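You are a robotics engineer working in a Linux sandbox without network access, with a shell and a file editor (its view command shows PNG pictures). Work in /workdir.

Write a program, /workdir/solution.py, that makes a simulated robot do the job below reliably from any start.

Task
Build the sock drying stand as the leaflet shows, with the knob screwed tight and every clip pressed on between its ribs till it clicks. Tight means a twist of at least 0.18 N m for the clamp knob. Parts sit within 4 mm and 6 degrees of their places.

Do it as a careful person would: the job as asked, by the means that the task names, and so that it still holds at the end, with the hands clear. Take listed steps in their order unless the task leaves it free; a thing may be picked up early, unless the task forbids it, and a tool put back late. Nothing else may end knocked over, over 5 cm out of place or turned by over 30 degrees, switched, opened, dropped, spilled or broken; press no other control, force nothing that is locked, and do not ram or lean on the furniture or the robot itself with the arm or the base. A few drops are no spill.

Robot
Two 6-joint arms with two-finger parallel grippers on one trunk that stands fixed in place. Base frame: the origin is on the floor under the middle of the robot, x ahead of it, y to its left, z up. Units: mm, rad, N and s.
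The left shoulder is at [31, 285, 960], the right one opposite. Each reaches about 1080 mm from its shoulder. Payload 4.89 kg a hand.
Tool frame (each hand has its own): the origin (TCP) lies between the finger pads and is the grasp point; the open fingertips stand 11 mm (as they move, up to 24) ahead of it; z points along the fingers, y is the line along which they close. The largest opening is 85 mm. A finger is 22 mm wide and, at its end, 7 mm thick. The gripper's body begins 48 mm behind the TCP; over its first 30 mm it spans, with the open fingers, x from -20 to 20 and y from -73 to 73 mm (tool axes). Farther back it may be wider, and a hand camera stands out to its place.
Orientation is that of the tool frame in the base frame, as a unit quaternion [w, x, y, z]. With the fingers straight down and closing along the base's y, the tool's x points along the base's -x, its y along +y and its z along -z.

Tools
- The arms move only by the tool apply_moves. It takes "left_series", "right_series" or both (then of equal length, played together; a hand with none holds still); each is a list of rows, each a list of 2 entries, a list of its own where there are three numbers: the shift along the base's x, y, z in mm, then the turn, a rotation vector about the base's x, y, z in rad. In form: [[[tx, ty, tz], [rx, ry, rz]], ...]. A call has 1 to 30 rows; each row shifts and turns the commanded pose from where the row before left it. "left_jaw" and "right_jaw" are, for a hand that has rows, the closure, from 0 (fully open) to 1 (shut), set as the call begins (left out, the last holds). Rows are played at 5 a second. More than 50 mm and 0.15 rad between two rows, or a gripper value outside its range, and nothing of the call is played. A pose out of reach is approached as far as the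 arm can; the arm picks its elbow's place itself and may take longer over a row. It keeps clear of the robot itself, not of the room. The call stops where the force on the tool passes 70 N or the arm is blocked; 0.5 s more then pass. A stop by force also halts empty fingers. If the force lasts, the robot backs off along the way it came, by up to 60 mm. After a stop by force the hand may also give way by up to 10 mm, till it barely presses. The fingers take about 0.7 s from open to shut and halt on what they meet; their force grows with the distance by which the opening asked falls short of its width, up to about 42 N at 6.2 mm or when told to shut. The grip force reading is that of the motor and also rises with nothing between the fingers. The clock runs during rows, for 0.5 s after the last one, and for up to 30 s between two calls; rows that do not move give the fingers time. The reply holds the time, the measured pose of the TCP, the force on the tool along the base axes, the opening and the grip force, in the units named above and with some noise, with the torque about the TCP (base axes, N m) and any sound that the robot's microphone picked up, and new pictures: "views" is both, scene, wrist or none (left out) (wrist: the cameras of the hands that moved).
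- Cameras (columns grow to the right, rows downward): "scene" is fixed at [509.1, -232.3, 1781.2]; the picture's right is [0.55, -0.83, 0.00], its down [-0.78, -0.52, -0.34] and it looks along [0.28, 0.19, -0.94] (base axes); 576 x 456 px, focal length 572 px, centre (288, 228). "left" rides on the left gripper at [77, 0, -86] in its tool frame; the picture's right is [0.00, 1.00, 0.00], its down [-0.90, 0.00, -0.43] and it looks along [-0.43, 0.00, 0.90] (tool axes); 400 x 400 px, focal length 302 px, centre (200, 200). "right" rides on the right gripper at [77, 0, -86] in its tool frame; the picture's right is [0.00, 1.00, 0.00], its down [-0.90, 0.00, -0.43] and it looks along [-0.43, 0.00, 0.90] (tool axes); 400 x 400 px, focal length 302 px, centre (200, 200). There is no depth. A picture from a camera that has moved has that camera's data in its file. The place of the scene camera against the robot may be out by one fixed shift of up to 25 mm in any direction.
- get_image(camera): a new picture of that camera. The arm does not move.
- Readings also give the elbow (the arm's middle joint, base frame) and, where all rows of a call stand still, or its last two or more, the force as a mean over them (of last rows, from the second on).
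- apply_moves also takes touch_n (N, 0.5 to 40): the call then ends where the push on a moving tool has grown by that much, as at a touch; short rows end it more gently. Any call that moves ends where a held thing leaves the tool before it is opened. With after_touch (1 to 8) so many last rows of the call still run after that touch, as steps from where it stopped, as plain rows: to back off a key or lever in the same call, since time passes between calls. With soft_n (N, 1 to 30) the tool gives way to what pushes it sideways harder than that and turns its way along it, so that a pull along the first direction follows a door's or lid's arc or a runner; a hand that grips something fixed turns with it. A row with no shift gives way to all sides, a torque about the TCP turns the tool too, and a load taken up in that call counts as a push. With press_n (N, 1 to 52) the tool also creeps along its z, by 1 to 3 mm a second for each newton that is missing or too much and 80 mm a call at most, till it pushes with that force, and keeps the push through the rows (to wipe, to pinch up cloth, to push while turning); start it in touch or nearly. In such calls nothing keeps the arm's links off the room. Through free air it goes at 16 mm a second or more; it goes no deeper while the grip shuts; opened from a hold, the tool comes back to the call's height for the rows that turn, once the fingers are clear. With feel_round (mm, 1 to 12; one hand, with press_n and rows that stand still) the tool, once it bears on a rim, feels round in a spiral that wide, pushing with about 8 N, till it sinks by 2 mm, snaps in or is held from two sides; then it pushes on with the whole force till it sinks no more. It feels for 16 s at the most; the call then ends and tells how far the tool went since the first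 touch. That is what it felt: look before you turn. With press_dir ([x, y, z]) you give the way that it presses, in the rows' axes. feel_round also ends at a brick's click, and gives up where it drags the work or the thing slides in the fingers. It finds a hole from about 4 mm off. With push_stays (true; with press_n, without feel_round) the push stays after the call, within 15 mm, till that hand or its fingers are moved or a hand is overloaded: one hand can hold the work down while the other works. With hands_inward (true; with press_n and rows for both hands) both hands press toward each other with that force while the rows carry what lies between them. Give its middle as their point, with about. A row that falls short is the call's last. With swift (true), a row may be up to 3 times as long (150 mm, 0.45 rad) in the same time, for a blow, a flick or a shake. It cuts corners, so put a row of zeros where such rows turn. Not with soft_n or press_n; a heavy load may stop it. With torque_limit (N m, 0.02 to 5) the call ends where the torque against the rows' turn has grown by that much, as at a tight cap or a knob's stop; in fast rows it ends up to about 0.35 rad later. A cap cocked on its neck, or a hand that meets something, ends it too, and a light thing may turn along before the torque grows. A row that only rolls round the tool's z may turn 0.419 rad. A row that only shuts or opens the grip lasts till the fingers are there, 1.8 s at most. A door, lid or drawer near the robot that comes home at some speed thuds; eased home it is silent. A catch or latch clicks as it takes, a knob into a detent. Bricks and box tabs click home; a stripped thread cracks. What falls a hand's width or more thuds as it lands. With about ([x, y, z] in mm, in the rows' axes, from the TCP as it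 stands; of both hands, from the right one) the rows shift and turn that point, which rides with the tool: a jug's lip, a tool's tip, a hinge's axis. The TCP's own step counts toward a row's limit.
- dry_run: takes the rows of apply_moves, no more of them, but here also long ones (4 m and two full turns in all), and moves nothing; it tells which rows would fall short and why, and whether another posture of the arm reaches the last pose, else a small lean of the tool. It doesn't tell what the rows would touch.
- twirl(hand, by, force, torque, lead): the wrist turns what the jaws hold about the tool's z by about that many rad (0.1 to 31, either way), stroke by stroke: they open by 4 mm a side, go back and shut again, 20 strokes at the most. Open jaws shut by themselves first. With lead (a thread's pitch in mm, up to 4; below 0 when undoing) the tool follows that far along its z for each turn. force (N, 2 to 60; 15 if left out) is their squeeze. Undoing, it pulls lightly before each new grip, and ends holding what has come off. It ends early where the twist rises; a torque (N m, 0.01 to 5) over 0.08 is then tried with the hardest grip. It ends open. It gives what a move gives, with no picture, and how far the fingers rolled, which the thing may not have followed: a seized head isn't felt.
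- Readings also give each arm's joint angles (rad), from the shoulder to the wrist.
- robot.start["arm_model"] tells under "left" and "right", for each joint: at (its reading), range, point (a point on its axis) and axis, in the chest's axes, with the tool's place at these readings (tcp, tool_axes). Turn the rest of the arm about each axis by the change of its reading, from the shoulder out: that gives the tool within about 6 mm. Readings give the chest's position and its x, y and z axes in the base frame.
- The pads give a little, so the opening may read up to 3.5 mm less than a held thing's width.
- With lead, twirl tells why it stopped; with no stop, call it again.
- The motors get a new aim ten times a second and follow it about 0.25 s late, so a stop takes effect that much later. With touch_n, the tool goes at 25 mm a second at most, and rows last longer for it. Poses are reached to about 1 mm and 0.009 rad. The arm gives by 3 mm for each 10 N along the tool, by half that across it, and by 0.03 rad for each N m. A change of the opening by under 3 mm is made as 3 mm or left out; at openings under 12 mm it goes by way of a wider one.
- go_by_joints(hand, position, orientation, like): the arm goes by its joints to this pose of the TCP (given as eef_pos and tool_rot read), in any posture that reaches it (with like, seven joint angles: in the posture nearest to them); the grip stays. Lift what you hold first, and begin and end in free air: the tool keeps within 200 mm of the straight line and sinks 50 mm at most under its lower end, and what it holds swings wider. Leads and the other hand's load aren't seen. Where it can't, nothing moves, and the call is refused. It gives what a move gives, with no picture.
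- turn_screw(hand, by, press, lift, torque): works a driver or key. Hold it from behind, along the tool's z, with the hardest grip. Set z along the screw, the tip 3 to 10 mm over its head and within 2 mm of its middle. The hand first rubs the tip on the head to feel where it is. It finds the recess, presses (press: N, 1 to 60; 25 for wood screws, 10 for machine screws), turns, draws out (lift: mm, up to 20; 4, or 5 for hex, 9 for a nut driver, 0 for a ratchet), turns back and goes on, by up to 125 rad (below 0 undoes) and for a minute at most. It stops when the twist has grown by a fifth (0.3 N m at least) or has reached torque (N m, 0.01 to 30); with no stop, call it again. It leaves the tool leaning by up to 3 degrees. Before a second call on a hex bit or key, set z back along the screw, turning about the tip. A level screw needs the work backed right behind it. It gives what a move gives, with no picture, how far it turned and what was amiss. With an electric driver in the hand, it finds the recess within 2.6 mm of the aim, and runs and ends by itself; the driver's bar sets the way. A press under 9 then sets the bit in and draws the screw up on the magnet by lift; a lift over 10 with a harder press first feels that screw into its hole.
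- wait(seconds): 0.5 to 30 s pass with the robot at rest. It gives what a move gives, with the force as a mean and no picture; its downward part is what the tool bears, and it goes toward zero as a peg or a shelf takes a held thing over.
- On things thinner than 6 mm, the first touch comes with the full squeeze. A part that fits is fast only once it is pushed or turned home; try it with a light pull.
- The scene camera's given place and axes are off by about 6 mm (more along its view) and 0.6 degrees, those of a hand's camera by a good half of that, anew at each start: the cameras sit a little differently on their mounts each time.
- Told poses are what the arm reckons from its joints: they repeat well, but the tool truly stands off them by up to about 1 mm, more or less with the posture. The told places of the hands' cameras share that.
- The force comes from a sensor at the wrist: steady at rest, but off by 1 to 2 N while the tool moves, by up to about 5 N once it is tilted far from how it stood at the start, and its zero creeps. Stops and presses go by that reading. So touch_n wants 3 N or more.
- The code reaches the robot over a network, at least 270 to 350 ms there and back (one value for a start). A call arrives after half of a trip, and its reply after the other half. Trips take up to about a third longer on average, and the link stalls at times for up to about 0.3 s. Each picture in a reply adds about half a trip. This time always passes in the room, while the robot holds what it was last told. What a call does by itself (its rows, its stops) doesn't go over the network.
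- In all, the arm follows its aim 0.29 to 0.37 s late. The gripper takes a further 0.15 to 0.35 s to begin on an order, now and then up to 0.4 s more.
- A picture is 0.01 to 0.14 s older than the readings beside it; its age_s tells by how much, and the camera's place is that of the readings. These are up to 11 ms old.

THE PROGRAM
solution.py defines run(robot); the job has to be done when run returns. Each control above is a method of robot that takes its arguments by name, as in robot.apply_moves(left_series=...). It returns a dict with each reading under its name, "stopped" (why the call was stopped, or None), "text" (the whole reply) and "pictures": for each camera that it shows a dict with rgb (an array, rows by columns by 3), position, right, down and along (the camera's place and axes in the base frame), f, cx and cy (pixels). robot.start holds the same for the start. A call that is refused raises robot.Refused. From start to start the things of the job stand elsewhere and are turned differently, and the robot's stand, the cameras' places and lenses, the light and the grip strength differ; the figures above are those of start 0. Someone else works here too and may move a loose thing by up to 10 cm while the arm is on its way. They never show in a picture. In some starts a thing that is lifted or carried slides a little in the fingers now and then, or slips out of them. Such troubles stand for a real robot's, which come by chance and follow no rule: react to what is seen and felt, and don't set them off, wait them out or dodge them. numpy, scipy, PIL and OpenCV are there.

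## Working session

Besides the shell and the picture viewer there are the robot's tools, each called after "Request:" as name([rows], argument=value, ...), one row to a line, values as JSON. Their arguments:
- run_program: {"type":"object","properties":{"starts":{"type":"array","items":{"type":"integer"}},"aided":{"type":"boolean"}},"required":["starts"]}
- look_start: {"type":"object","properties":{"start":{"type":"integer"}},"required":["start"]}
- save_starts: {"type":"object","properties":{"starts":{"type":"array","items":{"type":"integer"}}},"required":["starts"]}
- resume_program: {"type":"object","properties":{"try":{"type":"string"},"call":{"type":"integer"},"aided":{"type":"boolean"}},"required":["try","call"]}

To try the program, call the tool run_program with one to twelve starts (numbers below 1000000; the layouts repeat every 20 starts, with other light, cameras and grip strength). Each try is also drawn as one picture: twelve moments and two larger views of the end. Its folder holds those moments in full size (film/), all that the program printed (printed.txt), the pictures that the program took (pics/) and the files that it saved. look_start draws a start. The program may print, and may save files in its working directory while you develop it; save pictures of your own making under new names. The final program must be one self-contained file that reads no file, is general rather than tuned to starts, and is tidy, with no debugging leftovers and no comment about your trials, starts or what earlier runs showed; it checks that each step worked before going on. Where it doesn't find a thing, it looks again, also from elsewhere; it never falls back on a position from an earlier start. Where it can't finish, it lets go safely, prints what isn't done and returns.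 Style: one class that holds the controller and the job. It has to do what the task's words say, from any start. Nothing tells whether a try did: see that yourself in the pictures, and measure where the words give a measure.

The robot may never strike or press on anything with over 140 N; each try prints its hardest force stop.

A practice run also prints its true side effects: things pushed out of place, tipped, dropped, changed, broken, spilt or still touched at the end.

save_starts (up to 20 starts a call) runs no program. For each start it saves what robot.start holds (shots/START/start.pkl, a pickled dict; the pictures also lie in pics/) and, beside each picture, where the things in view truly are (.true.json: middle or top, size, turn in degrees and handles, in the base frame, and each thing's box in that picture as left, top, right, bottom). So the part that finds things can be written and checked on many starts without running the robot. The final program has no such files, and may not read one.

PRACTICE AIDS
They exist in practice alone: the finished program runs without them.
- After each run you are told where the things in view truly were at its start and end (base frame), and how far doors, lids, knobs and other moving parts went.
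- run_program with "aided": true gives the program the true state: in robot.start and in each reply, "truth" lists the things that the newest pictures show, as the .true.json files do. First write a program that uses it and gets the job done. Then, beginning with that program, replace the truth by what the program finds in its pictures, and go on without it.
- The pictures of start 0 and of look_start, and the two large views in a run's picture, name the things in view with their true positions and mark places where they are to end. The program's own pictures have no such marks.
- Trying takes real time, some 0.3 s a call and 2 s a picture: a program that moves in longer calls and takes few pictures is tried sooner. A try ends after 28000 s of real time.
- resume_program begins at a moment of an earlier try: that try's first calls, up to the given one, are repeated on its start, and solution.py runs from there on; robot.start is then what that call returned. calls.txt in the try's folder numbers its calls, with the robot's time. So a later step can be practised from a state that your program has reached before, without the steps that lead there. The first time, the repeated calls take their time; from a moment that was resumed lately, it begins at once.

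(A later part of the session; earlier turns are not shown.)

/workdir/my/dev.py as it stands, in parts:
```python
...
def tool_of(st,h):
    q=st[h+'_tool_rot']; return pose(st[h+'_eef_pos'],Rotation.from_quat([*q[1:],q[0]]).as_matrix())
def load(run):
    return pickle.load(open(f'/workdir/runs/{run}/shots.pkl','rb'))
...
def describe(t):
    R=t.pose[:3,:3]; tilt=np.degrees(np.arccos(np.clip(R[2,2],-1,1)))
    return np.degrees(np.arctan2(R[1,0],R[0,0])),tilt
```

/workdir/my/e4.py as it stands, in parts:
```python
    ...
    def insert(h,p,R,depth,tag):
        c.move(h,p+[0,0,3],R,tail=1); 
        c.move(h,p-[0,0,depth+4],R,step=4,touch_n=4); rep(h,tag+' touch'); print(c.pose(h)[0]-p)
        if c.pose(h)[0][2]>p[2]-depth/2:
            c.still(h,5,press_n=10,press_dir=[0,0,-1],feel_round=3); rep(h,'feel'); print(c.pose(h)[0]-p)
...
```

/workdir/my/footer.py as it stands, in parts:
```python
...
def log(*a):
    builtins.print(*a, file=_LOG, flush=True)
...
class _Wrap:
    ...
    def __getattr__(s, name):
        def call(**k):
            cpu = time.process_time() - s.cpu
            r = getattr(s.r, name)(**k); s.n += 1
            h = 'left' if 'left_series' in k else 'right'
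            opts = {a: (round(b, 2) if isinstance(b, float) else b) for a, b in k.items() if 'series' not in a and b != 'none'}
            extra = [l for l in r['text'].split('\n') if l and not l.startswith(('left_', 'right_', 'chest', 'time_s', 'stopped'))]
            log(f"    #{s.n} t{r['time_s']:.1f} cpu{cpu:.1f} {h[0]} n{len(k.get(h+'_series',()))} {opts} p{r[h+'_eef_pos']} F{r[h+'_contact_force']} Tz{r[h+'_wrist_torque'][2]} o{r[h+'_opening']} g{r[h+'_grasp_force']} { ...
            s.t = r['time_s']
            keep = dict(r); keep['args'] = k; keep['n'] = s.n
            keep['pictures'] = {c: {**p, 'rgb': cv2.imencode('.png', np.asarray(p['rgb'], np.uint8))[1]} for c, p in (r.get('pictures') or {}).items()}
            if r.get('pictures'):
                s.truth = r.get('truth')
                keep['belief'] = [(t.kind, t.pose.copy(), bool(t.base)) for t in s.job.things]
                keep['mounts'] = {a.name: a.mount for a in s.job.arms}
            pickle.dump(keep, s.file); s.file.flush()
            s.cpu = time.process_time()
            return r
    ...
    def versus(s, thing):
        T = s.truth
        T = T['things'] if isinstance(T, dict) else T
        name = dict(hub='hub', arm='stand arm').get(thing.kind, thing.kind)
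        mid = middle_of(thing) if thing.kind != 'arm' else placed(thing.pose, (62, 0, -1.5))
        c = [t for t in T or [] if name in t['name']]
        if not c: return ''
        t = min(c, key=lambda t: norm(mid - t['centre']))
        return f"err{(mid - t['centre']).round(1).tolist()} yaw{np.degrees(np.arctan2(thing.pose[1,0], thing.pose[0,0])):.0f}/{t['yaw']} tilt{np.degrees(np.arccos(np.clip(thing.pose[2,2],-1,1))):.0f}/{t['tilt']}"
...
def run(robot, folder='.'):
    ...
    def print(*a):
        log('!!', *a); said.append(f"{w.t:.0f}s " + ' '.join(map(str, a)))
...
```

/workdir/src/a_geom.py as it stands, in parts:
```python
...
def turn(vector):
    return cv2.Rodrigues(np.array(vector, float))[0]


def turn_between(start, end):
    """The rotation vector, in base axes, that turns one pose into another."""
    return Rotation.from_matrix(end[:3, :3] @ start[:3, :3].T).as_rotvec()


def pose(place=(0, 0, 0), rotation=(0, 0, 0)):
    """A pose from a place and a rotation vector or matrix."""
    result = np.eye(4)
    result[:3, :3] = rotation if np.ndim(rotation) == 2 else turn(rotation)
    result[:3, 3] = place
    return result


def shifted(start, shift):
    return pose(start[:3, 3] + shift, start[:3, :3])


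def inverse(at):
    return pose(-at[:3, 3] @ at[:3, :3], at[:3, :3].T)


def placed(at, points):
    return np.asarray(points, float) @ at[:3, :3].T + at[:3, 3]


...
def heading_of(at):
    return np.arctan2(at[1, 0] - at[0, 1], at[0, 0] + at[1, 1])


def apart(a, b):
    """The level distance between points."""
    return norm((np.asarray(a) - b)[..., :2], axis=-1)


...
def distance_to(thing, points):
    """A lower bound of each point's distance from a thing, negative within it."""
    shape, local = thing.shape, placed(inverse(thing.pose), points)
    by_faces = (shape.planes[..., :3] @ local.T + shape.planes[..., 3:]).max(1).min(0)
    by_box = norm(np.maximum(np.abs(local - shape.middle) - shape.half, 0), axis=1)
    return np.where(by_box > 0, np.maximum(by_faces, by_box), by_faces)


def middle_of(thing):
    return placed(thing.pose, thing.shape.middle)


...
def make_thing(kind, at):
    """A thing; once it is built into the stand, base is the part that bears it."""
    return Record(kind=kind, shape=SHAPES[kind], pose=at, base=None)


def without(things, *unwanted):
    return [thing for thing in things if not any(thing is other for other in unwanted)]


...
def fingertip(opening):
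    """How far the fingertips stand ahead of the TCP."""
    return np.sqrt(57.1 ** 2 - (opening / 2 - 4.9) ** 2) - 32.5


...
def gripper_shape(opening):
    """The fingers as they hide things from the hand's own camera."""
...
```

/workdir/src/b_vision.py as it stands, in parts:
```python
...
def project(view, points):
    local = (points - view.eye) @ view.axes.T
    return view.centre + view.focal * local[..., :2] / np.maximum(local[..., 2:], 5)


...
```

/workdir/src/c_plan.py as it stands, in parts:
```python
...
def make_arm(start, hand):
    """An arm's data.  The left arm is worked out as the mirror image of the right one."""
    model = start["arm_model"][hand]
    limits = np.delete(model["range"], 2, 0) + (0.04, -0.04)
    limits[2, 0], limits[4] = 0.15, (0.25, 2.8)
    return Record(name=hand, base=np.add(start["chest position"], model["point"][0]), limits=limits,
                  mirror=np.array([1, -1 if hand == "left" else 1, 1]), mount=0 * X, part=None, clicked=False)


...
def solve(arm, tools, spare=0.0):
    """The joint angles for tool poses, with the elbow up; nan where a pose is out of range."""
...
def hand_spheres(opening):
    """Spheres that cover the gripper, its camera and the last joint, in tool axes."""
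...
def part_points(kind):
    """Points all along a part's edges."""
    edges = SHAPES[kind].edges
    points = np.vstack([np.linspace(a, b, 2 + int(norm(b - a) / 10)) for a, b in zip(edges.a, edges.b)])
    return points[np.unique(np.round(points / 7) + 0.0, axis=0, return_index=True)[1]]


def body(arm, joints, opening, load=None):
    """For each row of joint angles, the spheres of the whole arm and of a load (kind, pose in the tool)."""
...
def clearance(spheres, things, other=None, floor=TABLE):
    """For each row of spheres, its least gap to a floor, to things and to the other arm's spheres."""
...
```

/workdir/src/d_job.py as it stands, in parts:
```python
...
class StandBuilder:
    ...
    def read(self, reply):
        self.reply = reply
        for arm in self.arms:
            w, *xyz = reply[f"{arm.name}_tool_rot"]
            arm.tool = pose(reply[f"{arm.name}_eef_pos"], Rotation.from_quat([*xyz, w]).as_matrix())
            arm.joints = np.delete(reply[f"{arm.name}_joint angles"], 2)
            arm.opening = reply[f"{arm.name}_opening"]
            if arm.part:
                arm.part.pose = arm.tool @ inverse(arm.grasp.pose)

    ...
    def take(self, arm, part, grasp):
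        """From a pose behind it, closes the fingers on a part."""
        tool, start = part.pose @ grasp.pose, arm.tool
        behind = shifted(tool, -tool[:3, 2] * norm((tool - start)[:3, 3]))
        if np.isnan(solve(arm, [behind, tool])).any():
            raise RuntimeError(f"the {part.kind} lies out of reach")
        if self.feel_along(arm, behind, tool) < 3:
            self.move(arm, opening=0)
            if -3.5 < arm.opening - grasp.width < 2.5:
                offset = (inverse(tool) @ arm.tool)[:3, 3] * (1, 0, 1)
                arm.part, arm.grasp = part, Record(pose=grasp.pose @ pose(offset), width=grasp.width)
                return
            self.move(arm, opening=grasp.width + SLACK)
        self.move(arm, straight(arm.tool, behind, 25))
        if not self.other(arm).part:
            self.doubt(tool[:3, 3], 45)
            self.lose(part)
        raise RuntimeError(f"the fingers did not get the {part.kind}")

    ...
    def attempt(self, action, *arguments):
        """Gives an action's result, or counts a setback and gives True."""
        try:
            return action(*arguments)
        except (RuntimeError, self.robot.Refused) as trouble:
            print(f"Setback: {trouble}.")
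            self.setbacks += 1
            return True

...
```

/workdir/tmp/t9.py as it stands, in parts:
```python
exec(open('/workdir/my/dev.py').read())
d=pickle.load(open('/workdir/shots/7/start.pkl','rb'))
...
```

```bash
cd /workdir && cat > my/mock.py <<'EOF'
"""Offline kinematic stand-in for the simulator: python3 my/mock.py layout[:seed] ... (env P=trouble rate)"""
import os, sys
exec(open('/workdir/my/dev.py').read())
exec(open('/workdir/my/footer.py').read())
RGB = dict(grey=(100, 104, 108), tan=(205, 178, 130), teal=(85, 195, 195), white=(240, 240, 240), blue=(95, 150, 230),
           yellow=(225, 195, 60), dark=(35, 35, 37), mirror=(130, 115, 100), steel=(160, 160, 165))
FACES = {}
def faces_of(shape):
    if id(shape) not in FACES:
        out = []
        for pts, col in zip(np.split(shape.corners, shape.splits), shape.colours):
            eq = ConvexHull(pts).equations; eq = eq[np.unique(eq.round(3) + 0.0, axis=0, return_index=True)[1]]
            for e in eq: out.append((pts[np.abs(pts @ e[:3] + e[3]) < 1e-2], e, col, 1))
        E = shape.edges; idx = np.nonzero(E.rim)[0]; loop = []
        for i in idx:
            loop.append(E.a[i])
            if np.allclose(E.b[i], loop[0]):
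                e = E.first[i].copy(); e[3] -= .05; out.append((np.array(loop) + .05 * e[:3], e, E.colour[i], .3)); loop = []
        FACES[id(shape)] = out, shape
    return FACES[id(shape)][0]
def render(eye, axes, things):
    N = 800; v = Record(eye=eye, axes=axes, focal=603.2, centre=np.array([399.5, 399.5]))
    img = np.empty((N, N, 3), np.uint8); img[:] = (159, 136, 116); zb = np.zeros((N, N), np.float32)
    for t in things:
        e0 = placed(inverse(t.pose), eye)
        for pts, e, col, k in faces_of(t.shape):
            d = e[:3] @ e0 + e[3]
            if d <= 0: continue
            w = placed(t.pose, pts)
            if ((w - eye) @ axes[2]).max() < 6: continue
            px = np.clip(project(v, w), -4000, 4000); lo = np.maximum(px.min(0).astype(int) - 1, 0); hi = np.minimum(px.max(0).astype(int) + 2, N)
            if (hi <= lo).any(): continue
            m = np.zeros((hi[1] - lo[1], hi[0] - lo[0]), np.uint8)
            hull = cv2.convexHull(((px - lo) * 16).round().astype(np.int32)); cv2.fillConvexPoly(m, hull, 1, shift=4)
            n = t.pose[:3, :3] @ e[:3]; nc = axes @ n
            iz = -(nc[0] * (np.arange(lo[0], hi[0], dtype=np.float32) - 399.5)[None] / 603.2 + nc[1] * (np.arange(lo[1], hi[1], dtype=np.float32) - 399.5)[:, None] / 603.2 + nc[2]) / d
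            roi = np.s_[lo[1]:hi[1], lo[0]:hi[0]]; m = (m > 0) & (iz > zb[roi]); zb[roi][m] = iz[m]
            if col == 'white' and t.shape is SHAPES['pole'] and n[2] < .8: col = 'mirror'
            img[roi][m] = np.array(RGB[col]) * k * (.78 + .2 * n[2] + .08 * n[0] + .04 * n[1])
    img = cv2.resize(img, (400, 400), interpolation=cv2.INTER_AREA)
    return np.clip(cv2.GaussianBlur(img, (0, 0), .6) + NOISE, 0, 255).astype(np.uint8)
NOISE = np.random.default_rng(0).normal(0, 2, (400, 400, 3))
NAMES = dict(foot='stand foot', pole='square pole', hub='arm hub', arm='stand arm', knob='clamp knob', blue='blue sock clip', yellow='yellow sock clip')
class Mock:
    class Refused(Exception): pass
    def __init__(s, layout, seed, p):
        s.rng = np.random.default_rng(seed + 1000 * layout); s.p = p
        st = pickle.load(open(f'/workdir/shots/{layout}/start.pkl', 'rb')); s.start = st
        s.things = [make_thing(k, at.copy()) for k, at in LAY[layout]]
        s.arms = [make_arm(st, h) for h in HANDS]; s.t = 0; s.events = []; s.screw = 0
        for a in s.arms:
            a.tool = tool_of(st, a.name); a.opening = 85.; a.mount = s.rng.normal(0, 2, 3); a.joints = solve(a, a.tool)
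            a.limits = np.delete(st['arm_model'][a.name]['range'], 2, 0)
    def ev(s, m): s.events.append(f'{s.t:.0f}s {m}'); log('    ** mock:', m)
    def group(s, b): return [b] + [p for t in s.things if t.base is b for p in s.group(t)]
    def scatter(s, part, centre, radius, rests=None):
        for k in range(300):
            at = part.pose
            if rests:
                ways = RESTS[part.kind]; w = np.array([1 if x.usual else .15 for x in ways]); at = pose(rotation=s.rng.uniform(0, 7) * Z) @ ways[s.rng.choice(len(ways), p=w / w.sum())].poses[0]
            else:
                at = shifted(at, (0, 0, TABLE - placed(at, part.shape.corners)[:, 2].min())) if part.kind != 'arm' or at[2, 2] < .995 else pose(rotation=heading_of(at) * Z) @ RESTS['arm'][2].poses[0]
            a = s.rng.uniform(0, 7); r = radius * s.rng.uniform(.5, 1) + k / 3
            at = shifted(at, (centre + r * np.array([np.cos(a), np.sin(a), 0]) - placed(at, part.shape.middle)) * (1, 1, 0))
            pts = placed(at, part_points(part.kind))
            if pts[:, 0].min() > 620 and min(apart(pts.mean(0), x.base) for x in s.arms) < 1040 and min(distance_to(t, pts).min() for t in without(s.things, part)) > 4: part.pose = at; return
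    def seat_for(s, part, at, tol):
        if part.kind not in SEATS: return None
        W = SEATS[part.kind]
        for b in s.things:
            if b.kind == W.base and (b.base or b.kind == 'foot'):
                for pl in W.poses:
                    g = b.pose @ pl; rel = inverse(g) @ at
                    if part.kind == 'hub' and rel[2, 2] < -.9: continue
                    ang = norm(turn_between(np.eye(4), rel)[:2]) if part.kind == 'knob' else norm(turn_between(np.eye(4), rel))
                    if apart(rel[:3, 3], 0) < tol and ang < .08 and -12 < rel[2, 3] < W.entry + 10: return b, g, rel
    def hits(s, a, tool, joints):
        o = without(s.arms, a)[0]; sp = body(a, joints, a.opening); nh = len(hand_spheres(85))
        for t in s.things:
            if t is not a.part and clearance(sp, [t], None, 0)[0] < -1.5: return f'hand-{t.kind}'
        if clearance(sp, [])[0] < -.5: return 'hand-table'
        if clearance(sp, [], body(o, o.joints, o.opening)[0])[0] < -2: return 'hand-hand'
        if a.part and a.part is not o.part:
            at = tool @ a.rel; pts = placed(at, part_points(a.part.kind)); S = s.seat_for(a.part, at, 1.2)
            if pts[:, 2].min() < TABLE - 1: return 'part-table'
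            if S: return 'seated' if S[2][2, 3] < (-THREAD if s.screw else 0) - .5 else None
            for t in s.things:
                if t is not a.part and distance_to(t, pts).min() < -1: return f'{a.part.kind}-{t.kind}'
    def jaw(s, a, want):
        s.t += .7 * abs(want - a.opening) / 85 + .3
        if want > a.opening:
            part, a.part, a.opening = a.part, None, want
            if part and not any(x.part is part for x in s.arms) and not part.base:
                S = s.seat_for(part, part.pose, 1.5)
                if S and (part.kind not in ('blue', 'yellow') or a.clicked): part.base, part.pose = S[0], S[1]
                elif min(placed(part.pose, part.shape.corners)[:, 2]) > TABLE + 4: s.ev('DROP ' + part.kind); s.scatter(part, middle_of(part), 40, True)
            return
        if a.part: return
        for op in np.arange(a.opening, want, -.5):
            tip = fingertip(op); pad = box((-10, -5, 0, 5, 10), (op / 2,), tip - np.array([1, 4, 9, 15, 25, 35]))
            for t in s.things:
                if norm(middle_of(t) - a.tool[:3, 3]) > t.shape.radius + 60: continue
                d = [distance_to(t, placed(a.tool, pad * (1, k, 1))).min() for k in (1, -1)]
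                if d[0] + d[1] < .2 and max(d) < 6:
                    if not t.base and t.kind != 'foot' and not any(x.part is t for x in s.arms): t.pose = shifted(t.pose, a.tool[:3, 1] * (d[0] - d[1]) / 2)
                    a.part, a.rel, a.opening = t, inverse(a.tool) @ t.pose, op - .5
                    a.slip = s.t + s.rng.uniform(1.5, 8) if s.rng.random() < s.p and not t.base and t.kind != 'foot' else 1e9
                    return
        a.opening = want
    def apply_moves(s, views='none', touch_n=None, press_n=None, feel_round=None, press_dir=None, torque_limit=None, **k):
        a = s.arms['right_series' in k]; rows = np.array(k[a.name + '_series'], float); stopped = None; text = ''; s.t += .85
        if not 1 <= len(rows) <= 30 or norm(rows[:, 0], axis=1).max() > 50: raise s.Refused('rows')
        if a.name + '_jaw' in k: s.jaw(a, 85 * (1 - k[a.name + '_jaw']))
        if not a.part and len(rows) > 4 and not touch_n and s.rng.random() < s.p / 2:
            end = a.tool[:3, 3] + rows[:, 0].sum(0); c = [t for t in s.things if t.kind in SEATS and not t.base and norm(middle_of(t) - end) < 130 and not any(x.part is t for x in s.arms)]
            if c: t = min(c, key=lambda t: norm(middle_of(t) - end)); s.scatter(t, middle_of(t), 100); s.ev('moved ' + t.kind)
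        cmd = a.tool
        for sh, ro in rows:
            roll = norm(np.cross(ro, cmd[:3, 2])) < .003
            if norm(ro) > (.419 if roll else .15): raise s.Refused('turn')
            n = 1 + int(norm(sh) / (1 if touch_n else 12))
            for _ in range(n):
                cmd = pose(cmd[:3, 3] + sh / n, turn(ro / n) @ cmd[:3, :3]); j = solve(a, cmd); s.t += max(.2, norm(sh) / 25 if touch_n else 0) / n
                if np.isnan(j[0]): s.ev('out of reach'); continue
                h = s.hits(a, cmd, j) if not (a.part and a.part.base) else None
                if h and not s.hits(a, a.tool, a.joints):
                    if not touch_n or h.startswith('hand'): s.ev('HIT ' + h)
                    stopped = 'force ' + h; break
                a.tool, a.joints = cmd, j
                if a.part and a.part.base:
                    s.screw += -ro[2] / n
                    if s.screw > 38: stopped = 'torque'; a.part.pose = a.part.base.pose @ pose(216 * Z); break
                elif a.part:
                    a.part.pose = a.tool @ a.rel
                    if a.part.kind == 'foot': a.part.pose = pose(a.part.pose[:3, 3] * (1, 1, 0) + TABLE * Z, heading_of(a.part.pose) * Z)
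                    if s.t > a.slip and not any(x.part is a.part for x in without(s.arms, a)):
                        if s.rng.random() < .5:
                            a.rel = pose((s.rng.normal(0, 2), 0, s.rng.normal(0, 2)), s.rng.normal(0, .06) * Y) @ a.rel; a.slip = 1e9; s.ev('slid')
                        else:
                            s.ev('slip ' + a.part.kind); s.scatter(a.part, middle_of(a.part), 40, True); a.part = None; a.opening = 0; stopped = 'the held thing left the tool'; break
            if stopped: break
        if press_n and a.part:
            S = s.seat_for(a.part, a.part.pose, 4 if feel_round else 1.2); s.t += 9 if feel_round else 1
            if feel_round: s.ev('feel')
            if S:
                a.tool = shifted(a.tool, S[1][:3, 3] - a.part.pose[:3, 3]); a.joints = solve(a, a.tool); a.part.pose = a.tool @ a.rel
                a.clicked = a.part.kind in ('blue', 'yellow'); text = 'heard: snap' * a.clicked
        r = dict(time_s=s.t, stopped=stopped, text=text, pictures={})
        for x in s.arms:
            q = Rotation.from_matrix(x.tool[:3, :3]).as_quat(); n = x.name
            r.update({n + '_eef_pos': x.tool[:3, 3].round(1).tolist(), n + '_tool_rot': [q[3], *q[:3]], n + '_joint angles': np.insert(x.joints, 2, 0).tolist(), n + '_opening': round(x.opening, 1),
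                      n + '_contact_force': [0, 0, 0], n + '_wrist_torque': [0, 0, .3 * (stopped == 'torque')], n + '_grasp_force': 0})
        if views == 'wrist':
            axes = np.array([[0, 1, 0], [-.9028, 0, -.43], [-.43, 0, .9028]]) @ a.tool[:3, :3].T; eye = placed(a.tool, (77, 0, -86)); s.t += .2
            rgb = render(eye + a.tool[:3, :3] @ a.mount, axes, s.things + [Record(shape=gripper_shape(round(x.opening)), pose=x.tool) for x in s.arms])
            r['pictures'][a.name] = dict(rgb=rgb, position=eye, right=axes[0], down=axes[1], along=axes[2], f=301.6, cx=200, cy=200)
            r['truth'] = [dict(name=NAMES[t.kind], centre=(middle_of(t) if t.kind != 'arm' else placed(t.pose, (62, 0, -1.5))).round(1), yaw=round(describe(t)[0]), tilt=round(describe(t)[1])) for t in s.things if t.kind in NAMES]
        return r
LAY = pickle.load(open('/workdir/my/layouts.pkl', 'rb'))
mount_error = lambda v, me=mount_error: (next(a.mount for a in M.arms if norm(a.tool[:3, 3] - v.gripper.pose[:3, 3]) == min(norm(b.tool[:3, 3] - v.gripper.pose[:3, 3]) for b in M.arms)) if 0 else M.arms[int(v.gripper.pose[1, 3] < 0)].mount + M.rng.normal(0, .2, 3), .9)
if __name__ == '__main__':
    for arg in sys.argv[1:]:
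        lay, seed = (list(map(int, arg.split(':'))) + [0])[:2]
        d = f'/workdir/tmp/m{lay}_{seed}'; os.makedirs(d, exist_ok=True)
        M = Mock(lay, seed, float(os.environ.get('P', 0))); t0 = time.time()
        job, said = run(M, d)
        n = sum(bool(t.base) for t in M.things)
        builtins.print(f'== {arg}: built {n}/15 screw {M.screw:.0f} sim {M.t:.0f}s wall {time.time()-t0:.0f}s', '; '.join(M.events)[:400], '\n     ', ' '.join(said[:-1]).replace('Setback: ', '')[:600], flush=True)
EOF
export OPENBLAS_NUM_THREADS=1; timeout 500 python3 my/mock.py 0; tail -50 tmp/m0_0/log.txt | cut -c1-220
```

```text
30 setbacks; 404s Not done: 1 x arm, 1 x knob, 4 x blue, 4 x yellow, the knob is not tight. calls 133 cpu 35
== 0: built 5/15 screw 0 sim 404s wall 35s  
      57s the fingers did not get the foot. 72s the fingers did not get the foot. 86s the fingers did not get the foot. 104s the fingers did not get the foot. 320s no hand can get at the arm. 330s no hand can get at the arm. 333s no hand can get at the arm. 337s no hand can get at the arm. 339s no hand can get at the arm. 342s no hand can get at the arm. 345s no hand can get at the arm. 350s no hand can get at the arm. 353s no hand can get at the arm. 356s no hand can get at the arm. 358s no hand can get at the arm. 362s no hand can get at the arm. 366s no hand can get at the arm. 368s no hand can g
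  restore arm@[988.0, 297.0, 760.0] -> None err[0.4, 0.1, -0.0] yaw81/81 tilt9/9
!! Setback: no hand can get at the arm.
search 
    #126 t385.6 cpu0.8 l n8 {'views': 'wrist', 'left_jaw': 0.0} p[936.2, 361.8, 952.6] F[0, 0, 0] Tz0.0 o85.0 g0  
  restore arm@[988.0, 298.0, 760.0] -> None err[0.1, 0.3, -0.0] yaw81/81 tilt9/9
!! Setback: no hand can get at the arm.
search 
    #127 t388.5 cpu0.8 l n8 {'views': 'wrist', 'left_jaw': 0.0} p[935.9, 361.9, 952.6] F[0, 0, 0] Tz0.0 o85.0 g0  
  restore arm@[988.0, 297.0, 760.0] -> None err[0.4, 0.1, -0.0] yaw81/81 tilt9/9
!! Setback: no hand can get at the arm.
search 
    #128 t391.5 cpu0.8 l n8 {'views': 'wrist', 'left_jaw': 0.0} p[936.2, 361.7, 952.6] F[0, 0, 0] Tz0.0 o85.0 g0  
  restore arm@[988.0, 298.0, 760.0] -> None err[0.1, 0.3, -0.0] yaw81/81 tilt9/9
!! Setback: no hand can get at the arm.
search 
    #129 t394.4 cpu0.8 l n8 {'views': 'wrist', 'left_jaw': 0.0} p[935.9, 361.9, 952.7] F[0, 0, 0] Tz0.0 o85.0 g0  
  restore arm@[988.0, 297.0, 760.0] -> None err[0.3, 0.1, -0.0] yaw81/81 tilt9/9
!! Setback: no hand can get at the arm.
search 
    #130 t396.4 cpu0.8 l n3 {'views': 'wrist', 'left_jaw': 0.0} p[936.1, 361.7, 952.6] F[0, 0, 0] Tz0.0 o85.0 g0  
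  restore arm@[988.0, 297.0, 760.0] -> None err[0.4, 0.2, -0.0] yaw81/81 tilt9/9
!! Setback: no hand can get at the arm.
search 
    #131 t398.7 cpu0.8 l n5 {'views': 'wrist', 'left_jaw': 0.0} p[879.7, 365.6, 925.3] F[0, 0, 0] Tz0.0 o85.0 g0  
  restore arm@[988.0, 297.0, 760.0] -> None err[0.3, 0.2, -0.0] yaw81/81 tilt9/9
!! Setback: no hand can get at the arm.
search 
    #132 t400.7 cpu0.8 l n3 {'views': 'wrist', 'left_jaw': 0.0} p[879.7, 365.6, 925.3] F[0, 0, 0] Tz0.0 o85.0 g0  
  restore arm@[988.0, 297.0, 760.0] -> None err[0.3, 0.2, -0.0] yaw81/81 tilt9/9
!! Setback: no hand can get at the arm.
    #133 t403.7 cpu0.8 l n10 {} p[520.0, 450.0, 1050.0] F[0, 0, 0] Tz0.0 o85.0 g0  
!! Not done: 1 x arm, 1 x knob, 4 x blue, 4 x yellow, the knob is not tight.
END 403.71176470589063 site [726.8, -60.0, 740.0] hd77.0 up[0.0, 0.0, 1.0]
   leaflet [1070.1, -91.8, 740.0] hd-8.0 up[0.0, 0.0, 1.0] False
   batten [866.5, 324.1, 740.0] hd86.2 up[0.0, -0.0, 1.0] False
   hub [727.0, -60.1, 930.0] hd-13.0 up[0.0, 0.0, 1.0] True
   pole [726.2, -60.7, 752.0] hd-103.0 up[0.0, -0.0, 1.0] True
   knob [676.0, -349.0, 740.0] hd13.6 up[0.0, -0.0, 1.0] False
   arm [722.4, -79.7, 954.0] hd-102.9 up[0.01, 0.0, 1.0] True
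   arm [731.5, -40.5, 954.0] hd76.8 up[0.02, -0.0, 1.0] True
   arm [707.4, -55.6, 954.0] hd167.0 up[-0.0, -0.0, 1.0] True
   blue [855.4, -238.7, 740.0] hd115.5 up[0.0, 0.0, 1.0] False
   blue [777.9, -441.2, 748.0] hd163.6 up[-1.0, 0.0, -0.0] False
   blue [750.1, -286.7, 740.0] hd99.4 up[0.0, 0.0, 1.0] False
   blue [755.6, -363.7, 740.0] hd111.3 up[-0.0, 0.0, 1.0] False
   yellow [926.1, -276.4, 740.0] hd87.6 up[-0.0, 0.0, 1.0] False
   yellow [903.5, -408.0, 748.0] hd-8.9 up[-1.0, -0.0, -0.0] False
   yellow [961.2, -235.9, 740.0] hd71.8 up[-0.0, -0.0, 1.0] False
   yellow [979.2, -345.5, 740.0] hd113.5 up[0.0, -0.0, 1.0] False
   foot [726.4, -60.8, 740.0] hd77.0 up[-0.0, -0.0, 1.0] False
```

```bash
cd /workdir && head -150 tmp/m0_0/log.txt | cut -c1-200
```

```text
survey 
    #1 t3.2 cpu0.0 l n10 {'views': 'wrist', 'left_jaw': 0.0} p[768.0, 120.0, 1076.0] F[0, 0, 0] Tz0.0 o85.0 g0  
    #2 t5.9 cpu0.0 l n7 {'views': 'wrist', 'left_jaw': 0.0} p[768.0, 320.0, 1076.0] F[0, 0, 0] Tz0.0 o85.0 g0  
    #3 t8.6 cpu0.0 l n7 {'views': 'wrist', 'left_jaw': 0.0} p[768.0, 520.0, 1076.0] F[0, 0, 0] Tz0.0 o85.0 g0  
    #4 t12.6 cpu0.0 r n13 {'views': 'wrist', 'right_jaw': 0.0} p[768.0, -70.0, 1076.0] F[0, 0, 0] Tz0.0 o85.0 g0  
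    #5 t15.4 cpu0.0 r n7 {'views': 'wrist', 'right_jaw': 0.0} p[768.0, -260.0, 1076.0] F[0, 0, 0] Tz0.0 o85.0 g0  
    #6 t18.1 cpu0.0 r n7 {'views': 'wrist', 'right_jaw': 0.0} p[768.0, -450.0, 1076.0] F[0, 0, 0] Tz0.0 o85.0 g0  
search 
    #7 t20.6 cpu4.5 l n7 {} p[520.0, 450.0, 1050.0] F[0, 0, 0] Tz0.0 o85.0 g0  
    #8 t24.1 cpu0.0 r n12 {'views': 'wrist', 'right_jaw': 0.0} p[853.5, -72.5, 876.2] F[0, 0, 0] Tz0.0 o85.0 g0  
  restore foot@[889.0, -57.0, 740.0] -> None err[-0.2, -0.1, 0.0] yaw47/40 tilt0/0
carry_out plan(hub@[687.0, -123.0, 740.0] up[0.0, 0.0, 1.0] right w58 dir[0.0, 0.0, -1.0] cost2.2 SETDOWN@[841.8, -328.3, 740.0] hd60.0 up[0.0, 0.0, 1.0])
    #9 t26.9 cpu0.5 r n7 {'views': 'wrist', 'right_jaw': 0.11} p[686.6, -122.7, 826.3] F[0, 0, 0] Tz0.0 o76.0 g0  
  refit hub@[687.0, -123.0, 740.0] -> fit(n301 s1.00 w1.00) err[-0.3, -0.1, 0.0] yaw86/-4 tilt0/0
take right hub@[687.0, -123.0, 740.0] .
    #10 t31.0 cpu0.0 r n15 {'touch_n': 4.5} p[686.6, -122.5, 766.2] F[0, 0, 0] Tz0.0 o76.0 g0  
    #11 t33.0 cpu0.0 r n1 {'right_jaw': 1.0} p[686.6, -122.5, 766.2] F[0, 0, 0] Tz0.0 o57.5 g0  
set_down right [841.8, -328.3, 740.0] hd60.0 up[0.0, 0.0, 1.0] [686.6, -122.7, 838.3] hd176.2 up[-0.0, 0.0, -1.0]
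    #12 t36.0 cpu0.0 r n11 {'views': 'wrist'} p[841.8, -328.3, 838.2] F[0, 0, 0] Tz0.0 o57.5 g0  
  see_held hub@[842.0, -328.0, 812.0] -> True err[-0.4, 0.1, 0.2] yaw60/-30 tilt0/0
    #13 t40.4 cpu0.0 r n18 {'touch_n': 4.5} p[842.0, -328.3, 765.8] F[0, 0, 0] Tz0.0 o57.5 g0 force part-table 
    #14 t41.9 cpu0.0 r n1 {'right_jaw': 0.11} p[842.0, -328.3, 765.8] F[0, 0, 0] Tz0.0 o76.0 g0  
    #15 t43.9 cpu0.0 r n6 {'views': 'wrist'} p[841.9, -328.3, 825.8] F[0, 0, 0] Tz0.0 o76.0 g0  
  refit hub@[842.0, -328.0, 740.0] -> fit(n301 s1.00 w1.00) err[-0.4, 0.1, 0.4] yaw60/-30 tilt0/0
slide_foot 
    #16 t47.3 cpu0.1 r n9 {'views': 'wrist', 'right_jaw': 0.41} p[872.5, -41.9, 853.6] F[0, 0, 0] Tz0.0 o50.0 g0  
  refit foot@[889.0, -57.0, 740.0] -> fit(n299 s0.87 w0.90) err[-0.2, 0.1, 0.0] yaw51/40 tilt0/0
take right foot@[889.0, -57.0, 740.0] .
    #17 t51.7 cpu0.0 r n17 {'touch_n': 4.5} p[886.0, -54.7, 784.1] F[0, 0, 0] Tz0.0 o50.0 g0  
    #18 t53.5 cpu0.0 r n1 {'right_jaw': 1.0} p[886.0, -54.7, 784.1] F[0, 0, 0] Tz0.0 o36.5 g0  
    #19 t55.0 cpu0.0 r n1 {'right_jaw': 0.41} p[886.0, -54.7, 784.1] F[0, 0, 0] Tz0.0 o50.0 g0  
    #20 t56.6 cpu0.0 r n4 {} p[871.6, -42.8, 853.6] F[0, 0, 0] Tz0.0 o50.0 g0  
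!! Setback: the fingers did not get the foot.
search 
    #21 t59.6 cpu0.0 r n8 {'views': 'wrist', 'right_jaw': 0.0} p[853.5, -72.3, 876.1] F[0, 0, 0] Tz0.0 o85.0 g0  
  restore foot@[889.0, -57.0, 740.0] -> None err[-0.2, -0.1, 0.0] yaw46/40 tilt0/0
slide_foot 
    #22 t62.9 cpu0.2 r n8 {'views': 'wrist', 'right_jaw': 0.41} p[873.4, -73.1, 853.6] F[0, 0, 0] Tz0.0 o50.0 g0  
  refit foot@[889.0, -57.0, 740.0] -> fit(n300 s0.89 w0.91) err[-0.1, -0.2, 0.0] yaw49/40 tilt0/0
take right foot@[889.0, -57.0, 740.0] .
    #23 t67.3 cpu0.0 r n17 {'touch_n': 4.5} p[886.5, -59.9, 784.1] F[0, 0, 0] Tz0.0 o50.0 g0  
    #24 t69.1 cpu0.0 r n1 {'right_jaw': 1.0} p[886.5, -59.9, 784.1] F[0, 0, 0] Tz0.0 o35.5 g0  
    #25 t70.6 cpu0.0 r n1 {'right_jaw': 0.41} p[886.5, -59.9, 784.1] F[0, 0, 0] Tz0.0 o50.0 g0  
    #26 t72.2 cpu0.0 r n4 {} p[874.2, -73.9, 853.6] F[0, 0, 0] Tz0.0 o50.0 g0  
!! Setback: the fingers did not get the foot.
search 
    #27 t74.3 cpu0.0 r n3 {'views': 'wrist', 'right_jaw': 0.0} p[853.6, -72.6, 876.2] F[0, 0, 0] Tz0.0 o85.0 g0  
  restore foot@[889.0, -57.0, 740.0] -> None err[-0.1, -0.3, 0.0] yaw48/40 tilt0/0
slide_foot 
    #28 t76.5 cpu0.2 r n3 {'views': 'wrist', 'right_jaw': 0.41} p[873.9, -73.6, 853.6] F[0, 0, 0] Tz0.0 o50.0 g0  
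  refit foot@[889.0, -57.0, 740.0] -> fit(n299 s0.87 w0.90) err[-0.1, -0.2, 0.0] yaw51/40 tilt0/0
take right foot@[889.0, -57.0, 740.0] .
    #29 t80.9 cpu0.0 r n17 {'touch_n': 4.5} p[886.6, -60.0, 784.1] F[0, 0, 0] Tz0.0 o50.0 g0  
    #30 t82.7 cpu0.0 r n1 {'right_jaw': 1.0} p[886.6, -60.0, 784.1] F[0, 0, 0] Tz0.0 o36.5 g0  
    #31 t84.2 cpu0.0 r n1 {'right_jaw': 0.41} p[886.6, -60.0, 784.1] F[0, 0, 0] Tz0.0 o50.0 g0  
    #32 t85.8 cpu0.0 r n4 {} p[874.8, -74.3, 853.6] F[0, 0, 0] Tz0.0 o50.0 g0  
!! Setback: the fingers did not get the foot.
search 
    #33 t89.1 cpu0.0 r n9 {'views': 'wrist', 'right_jaw': 0.0} p[853.6, -72.7, 876.2] F[0, 0, 0] Tz0.0 o85.0 g0  
  restore foot@[889.0, -57.0, 740.0] -> None err[-0.2, -0.1, 0.0] yaw47/40 tilt0/0
slide_foot 
    #34 t94.7 cpu0.2 r n20 {'views': 'wrist', 'right_jaw': 0.41} p[872.5, -42.0, 853.6] F[0, 0, 0] Tz0.0 o50.0 g0  
  refit foot@[889.0, -57.0, 740.0] -> fit(n285 s0.90 w0.93) err[0.2, -0.1, 0.0] yaw46/40 tilt0/0
take right foot@[889.0, -57.0, 740.0] .
    #35 t99.1 cpu0.0 r n17 {'touch_n': 4.5} p[886.6, -54.7, 784.0] F[0, 0, 0] Tz0.0 o50.0 g0  
    #36 t100.9 cpu0.0 r n1 {'right_jaw': 1.0} p[886.6, -54.7, 784.0] F[0, 0, 0] Tz0.0 o34.5 g0  
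    #37 t102.4 cpu0.0 r n1 {'right_jaw': 0.41} p[886.6, -54.7, 784.0] F[0, 0, 0] Tz0.0 o50.0 g0  
    #38 t104.0 cpu0.0 r n4 {} p[873.3, -41.6, 853.7] F[0, 0, 0] Tz0.0 o50.0 g0  
!! Setback: the fingers did not get the foot.
search 
    #39 t107.3 cpu0.0 r n9 {'views': 'wrist', 'right_jaw': 0.0} p[853.9, -72.4, 876.2] F[0, 0, 0] Tz0.0 o85.0 g0  
  restore foot@[889.0, -57.0, 740.0] -> None err[0.1, -0.3, 0.0] yaw42/40 tilt0/0
slide_foot 
    #40 t114.9 cpu0.2 r n30 {'right_jaw': 0.41} p[872.5, -72.0, 853.6] F[0, 0, 0] Tz0.0 o50.0 g0  
    #41 t116.3 cpu0.0 r n1 {'views': 'wrist', 'right_jaw': 0.41} p[872.5, -72.0, 853.6] F[0, 0, 0] Tz0.0 o50.0 g0  
  refit foot@[889.0, -57.0, 740.0] -> fit(n284 s1.00 w1.00) err[0.1, 0.2, 0.0] yaw40/40 tilt0/0
take right foot@[889.0, -57.0, 740.0] .
    #42 t120.7 cpu0.0 r n17 {'touch_n': 4.5} p[886.4, -59.1, 784.1] F[0, 0, 0] Tz0.0 o50.0 g0  
    #43 t122.5 cpu0.0 r n1 {'right_jaw': 1.0} p[886.4, -59.1, 784.1] F[0, 0, 0] Tz0.0 o31.5 g0  
    #44 t126.1 cpu0.0 r n14 {} p[726.0, -63.4, 784.1] F[0, 0, 0] Tz0.0 o31.5 g0  
    #45 t127.6 cpu0.0 r n1 {'right_jaw': 0.41} p[726.0, -63.4, 784.1] F[0, 0, 0] Tz0.0 o50.0 g0  
    #46 t129.5 cpu0.0 r n5 {'views': 'wrist'} p[723.2, -75.5, 830.4] F[0, 0, 0] Tz0.0 o50.0 g0  
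  refit foot@[727.0, -60.0, 740.0] -> fit(n316 s1.00 w1.00) err[-0.0, 0.3, 0.0] yaw77/77 tilt0/0
carry_out plan(pole@[687.0, 182.0, 753.0] up[-1.0, 0.0, -0.0] left w16 dir[-0.01, -0.5, -0.87] cost4.6 seat@[727.0, -60.0, 752.0])
    #47 t133.3 cpu0.1 r n14 {} p[520.0, -450.0, 1050.0] F[0, 0, 0] Tz0.0 o50.0 g0  
    #48 t137.9 cpu0.0 l n15 {'views': 'wrist', 'left_jaw': 0.6} p[690.5, 333.0, 832.3] F[0, 0, 0] Tz0.0 o34.0 g0  
  refit pole@[687.0, 183.0, 753.0] -> fit(n218 s0.99 w0.97) err[0.1, 0.3, -0.0] yaw98/89 tilt90/90
take left pole@[687.0, 183.0, 753.0] .
    #49 t142.3 cpu0.0 l n17 {'touch_n': 4.5} p[689.8, 297.4, 769.9] F[0, 0, 0] Tz0.0 o34.0 g0  
    #50 t144.0 cpu0.0 l n1 {'left_jaw': 1.0} p[689.8, 297.4, 769.9] F[0, 0, 0] Tz0.0 o15.5 g0  
seat_part left . [689.7, 297.0, 841.9] hd88.7 up[0.5, 0.0, -0.87]
    #51 t150.8 cpu0.0 l n30 {} p[730.5, -43.4, 918.7] F[0, 0, 0] Tz0.0 o15.5 g0  
    #52 t152.1 cpu0.0 l n2 {'views': 'wrist'} p[730.4, -43.5, 918.8] F[0, 0, 0] Tz0.0 o15.5 g0  
  see_held pole@[727.0, -60.0, 804.0] -> True err[-0.1, 0.0, 0.3] yaw-103/-103 tilt0/0
  refit foot@[726.0, -61.0, 740.0] -> fit(n60 s1.00 w1.00) err[-0.3, -0.6, 0.0] yaw77/77 tilt0/0
    #53 t153.7 cpu0.0 l n3 {} p[730.3, -44.5, 904.7] F[0, 0, 0] Tz0.0 o15.5 g0  
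    #54 t156.8 cpu0.0 l n13 {'touch_n': 4.5} p[730.3, -44.4, 866.7] F[0, 0, 0] Tz0.0 o15.5 g0 force seated 
  push_home pole@[726.0, -61.0, 752.0] -> True err[-0.2, -0.9, -51.8] yaw-103/-103 tilt0/0
    #55 t158.3 cpu0.0 l n1 {'left_jaw': 0.6} p[730.3, -44.4, 866.7] F[0, 0, 0] Tz0.0 o34.0 g0  
    #56 t160.1 cpu0.0 l n5 {'views': 'wrist'} p[739.6, -3.9, 890.7] F[0, 0, 0] Tz0.0 o34.0 g0  
  refit pole@[726.0, -61.0, 752.0] -> fit(n86 s1.00 w1.00) err[-0.0, 0.3, 0.0] yaw-103/-103 tilt1/0
  shows_seated pole@[726.0, -61.0, 752.0] -> True err[-0.0, 0.3, 0.0] yaw-103/-103 tilt1/0
carry_out plan(hub@[842.0, -328.0, 740.0] up[-0.0, -0.0, 1.0] right w58 dir[-0.0, -0.0, -1.0] cost1.9 seat@[727.0, -59.0, 930.0])
    #57 t164.4 cpu0.1 l n16 {} p[520.0, 450.0, 1050.0] F[0, 0, 0] Tz0.0 o34.0 g0  
    #58 t169.9 cpu0.0 r n21 {'views': 'wrist', 'right_jaw': 0.11} p[841.8, -328.3, 826.3] F[0, 0, 0] Tz0.0 o76.0 g0  
  refit hub@[843.0, -329.0, 740.0] -> fit(n301 s1.00 w1.00) err[0.4, -0.2, 0.4] yaw60/-30 tilt0/0
take right hub@[843.0, -329.0, 740.0] .
    #59 t174.0 cpu0.0 r n15 {'touch_n': 4.5} p[842.6, -328.5, 766.3] F[0, 0, 0] Tz0.0 o76.0 g0  
    #60 t176.0 cpu0.0 r n1 {'right_jaw': 1.0} p[842.6, -328.5, 766.3] F[0, 0, 0] Tz0.0 o57.5 g0  
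seat_part right . [841.8, -328.3, 838.3] hd-29.9 up[-0.0, 0.0, -1.0]
    #61 t180.2 cpu0.1 r n17 {'views': 'wrist'} p[733.2, -31.2, 1027.3] F[0, 0, 0] Tz0.0 o57.5 g0  
  see_held hub@[733.0, -31.0, 1001.0] -> True err[-0.0, -0.5, 0.4] yaw-13/-103 tilt0/0
  refit pole@[727.0, -60.0, 752.0] -> fit(n79 s0.99 w0.96) err[0.1, -0.2, 0.0] yaw-103/-103 tilt0/0
    #62 t182.3 cpu0.0 r n5 {} p[726.8, -60.3, 1015.4] F[0, 0, 0] Tz0.0 o57.5 g0  
    #63 t186.5 cpu0.0 r n19 {'touch_n': 4.5} p[726.7, -60.3, 957.0] F[0, 0, 0] Tz0.0 o57.5 g0 force seated 
  push_home hub@[727.0, -61.0, 931.0] -> True err[-6.5, -29.6, -69.9] yaw-13/-103 tilt0/0
    #64 t188.0 cpu0.0 r n1 {'right_jaw': 0.11} p[726.7, -60.3, 957.0] F[0, 0, 0] Tz0.0 o76.0 g0  
    #65 t189.8 cpu0.0 r n5 {'views': 'wrist'} p[726.7, -60.3, 1005.0] F[0, 0, 0] Tz0.0 o76.0 g0  
  refit pole@[727.0, -60.0, 752.0] -> fit(n321 s1.00 w0.99) err[0.1, -0.1, 0.0] yaw-103/-103 tilt0/0
  refit hub@[727.0, -60.0, 930.0] -> fit(n294 s1.00 w0.99) err[0.1, -0.2, 0.0] yaw-13/-103 tilt0/0
  shows_seated hub@[727.0, -60.0, 930.0] -> True err[0.1, -0.2, 0.0] yaw-13/-103 tilt0/0
carry_out plan(arm@[803.0, 388.0, 764.0] up[-0.0, -0.0, 1.0] left w12 dir[-0.03, -0.5, -0.87] cost3.6 seat@[722.0, -80.0, 954.0])
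    #66 t193.3 cpu0.1 r n12 {} p[520.0, -450.0, 1050.0] F[0, 0, 0] Tz0.0 o76.0 g0  
    #67 t197.5 cpu0.0 l n15 {'views': 'wrist', 'left_jaw': 0.65} p[803.8, 394.0, 834.9] F[0, 0, 0] Tz0.0 o30.0 g0  
  refit arm@[803.0, 388.0, 764.0] -> fit(n136 s0.99 w0.90) err[-0.1, -0.5, 0.0] yaw-94/-94 tilt0/0
take left arm@[803.0, 388.0, 764.0] .
    #68 t200.9 cpu0.0 l n12 {'touch_n': 4.5} p[801.7, 369.7, 793.3] F[0, 0, 0] Tz0.0 o30.0 g0  
    #69 t202.5 cpu0.0 l n1 {'left_jaw': 1.0} p[801.7, 369.7, 793.3] F[0, 0, 0] Tz0.0 o11.5 g0  
seat_part left . [802.2, 370.1, 865.3] hd-93.7 up[-0.5, -0.0, -0.87]
    #70 t207.3 cpu0.0 l n20 {'views': 'wrist'} p[716.4, -105.3, 1033.2] F[0, 0, 0] Tz0.0 o11.5 g0  
  see_held arm@[720.0, -88.0, 1004.0] -> True err[-0.3, -0.6, 0.2] yaw-103/-103 tilt0/0
  refit pole@[727.0, -61.0, 752.0] -> fit(n287 s1.00 w1.00) err[-0.1, -0.4, 0.0] yaw-103/-103 tilt0/0
  refit hub@[727.0, -61.0, 930.0] -> fit(n287 s1.00 w1.00) err[-0.2, -0.3, 0.0] yaw-13/-103 tilt0/0
    #71 t209.2 cpu0.1 l n4 {} p[718.2, -97.4, 1009.4] F[0, 0, 0] Tz0.0 o11.5 g0  
    #72 t211.6 cpu0.0 l n10 {'touch_n': 4.5} p[718.1, -97.4, 983.3] F[0, 0, 0] Tz0.0 o11.5 g0 force seated 
  push_home arm@[722.0, -80.0, 954.0] -> True err[1.5, 7.5, -49.9] yaw-103/-103 tilt0/0
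    #73 t213.2 cpu0.0 l n1 {'left_jaw': 0.65} p[718.1, -97.4, 983.3] F[0, 0, 0] Tz0.0 o30.0 g0  
    #74 t215.0 cpu0.0 l n5 {'views': 'wrist'} p[723.4, -74.3, 1025.0] F[0, 0, 0] Tz0.0 o30.0 g0  
  refit pole@[727.0, -61.0, 752.0] -> fit(n438 s0.99 w0.99) err[-0.1, -0.3, 0.0] yaw-103/-103 tilt0/0
  refit hub@[727.0, -61.0, 930.0] -> fit(n438 s0.99 w0.99) err[-0.1, -0.3, 0.0] yaw-13/-103 tilt0/0
  refit arm@[722.0, -80.0, 954.0] -> fit(n120 s1.00 w1.00) err[-0.2, -0.3, 0.5] yaw-103/-103 tilt0/0
  shows_seated arm@[722.0, -80.0, 954.0] -> True err[-0.2, -0.3, 0.5] yaw-103/-103 tilt0/0
carry_out plan(arm@[765.0, 95.0, 746.0] up[0.0, 1.0, 0.0] left w14 dir[0.15, 0.21, -0.97] cost0.6 HANDOVER@[701.0, 246.0, 882.0] seat@[731.0, -41.0, 954.0])
    #75 t219.0 cpu0.3 l n13 {'views': 'wrist', 'left_jaw': 0.62} p[803.3, 136.5, 838.6] F[0, 0, 0] Tz0.0 o32.0 g0  
  refit arm@[763.0, 95.0, 746.0] -> fit(n170 s1.00 w0.99) err[-0.3, -0.1, 0.0] yaw54/54 tilt90/90
take left arm@[763.0, 95.0, 746.0] .
    #76 t223.4 cpu0.0 l n17 {'touch_n': 4.5} p[813.1, 151.7, 769.0] F[0, 0, 0] Tz0.0 o32.0 g0  
    #77 t225.0 cpu0.0 l n1 {'left_jaw': 1.0} p[813.1, 151.7, 769.0] F[0, 0, 0] Tz0.0 o13.5 g0  
hand_over left plan(arm@[763.0, 95.0, 746.0] up[0.0, 1.0, 0.0] left w14 dir[0.15, 0.21, -0.97] cost0.6 HANDOVER@[701.0, 246.0, 882.0] seat@[731.0, -41.0, 954.0]) [814.2, 151.5, 841.1] hd-125.9 up[0.26
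    #78 t231.9 cpu0.0 l n30 {} p[751.9, 185.5, 869.1] F[0, 0, 0] Tz0.0 o13.5 g0  
```

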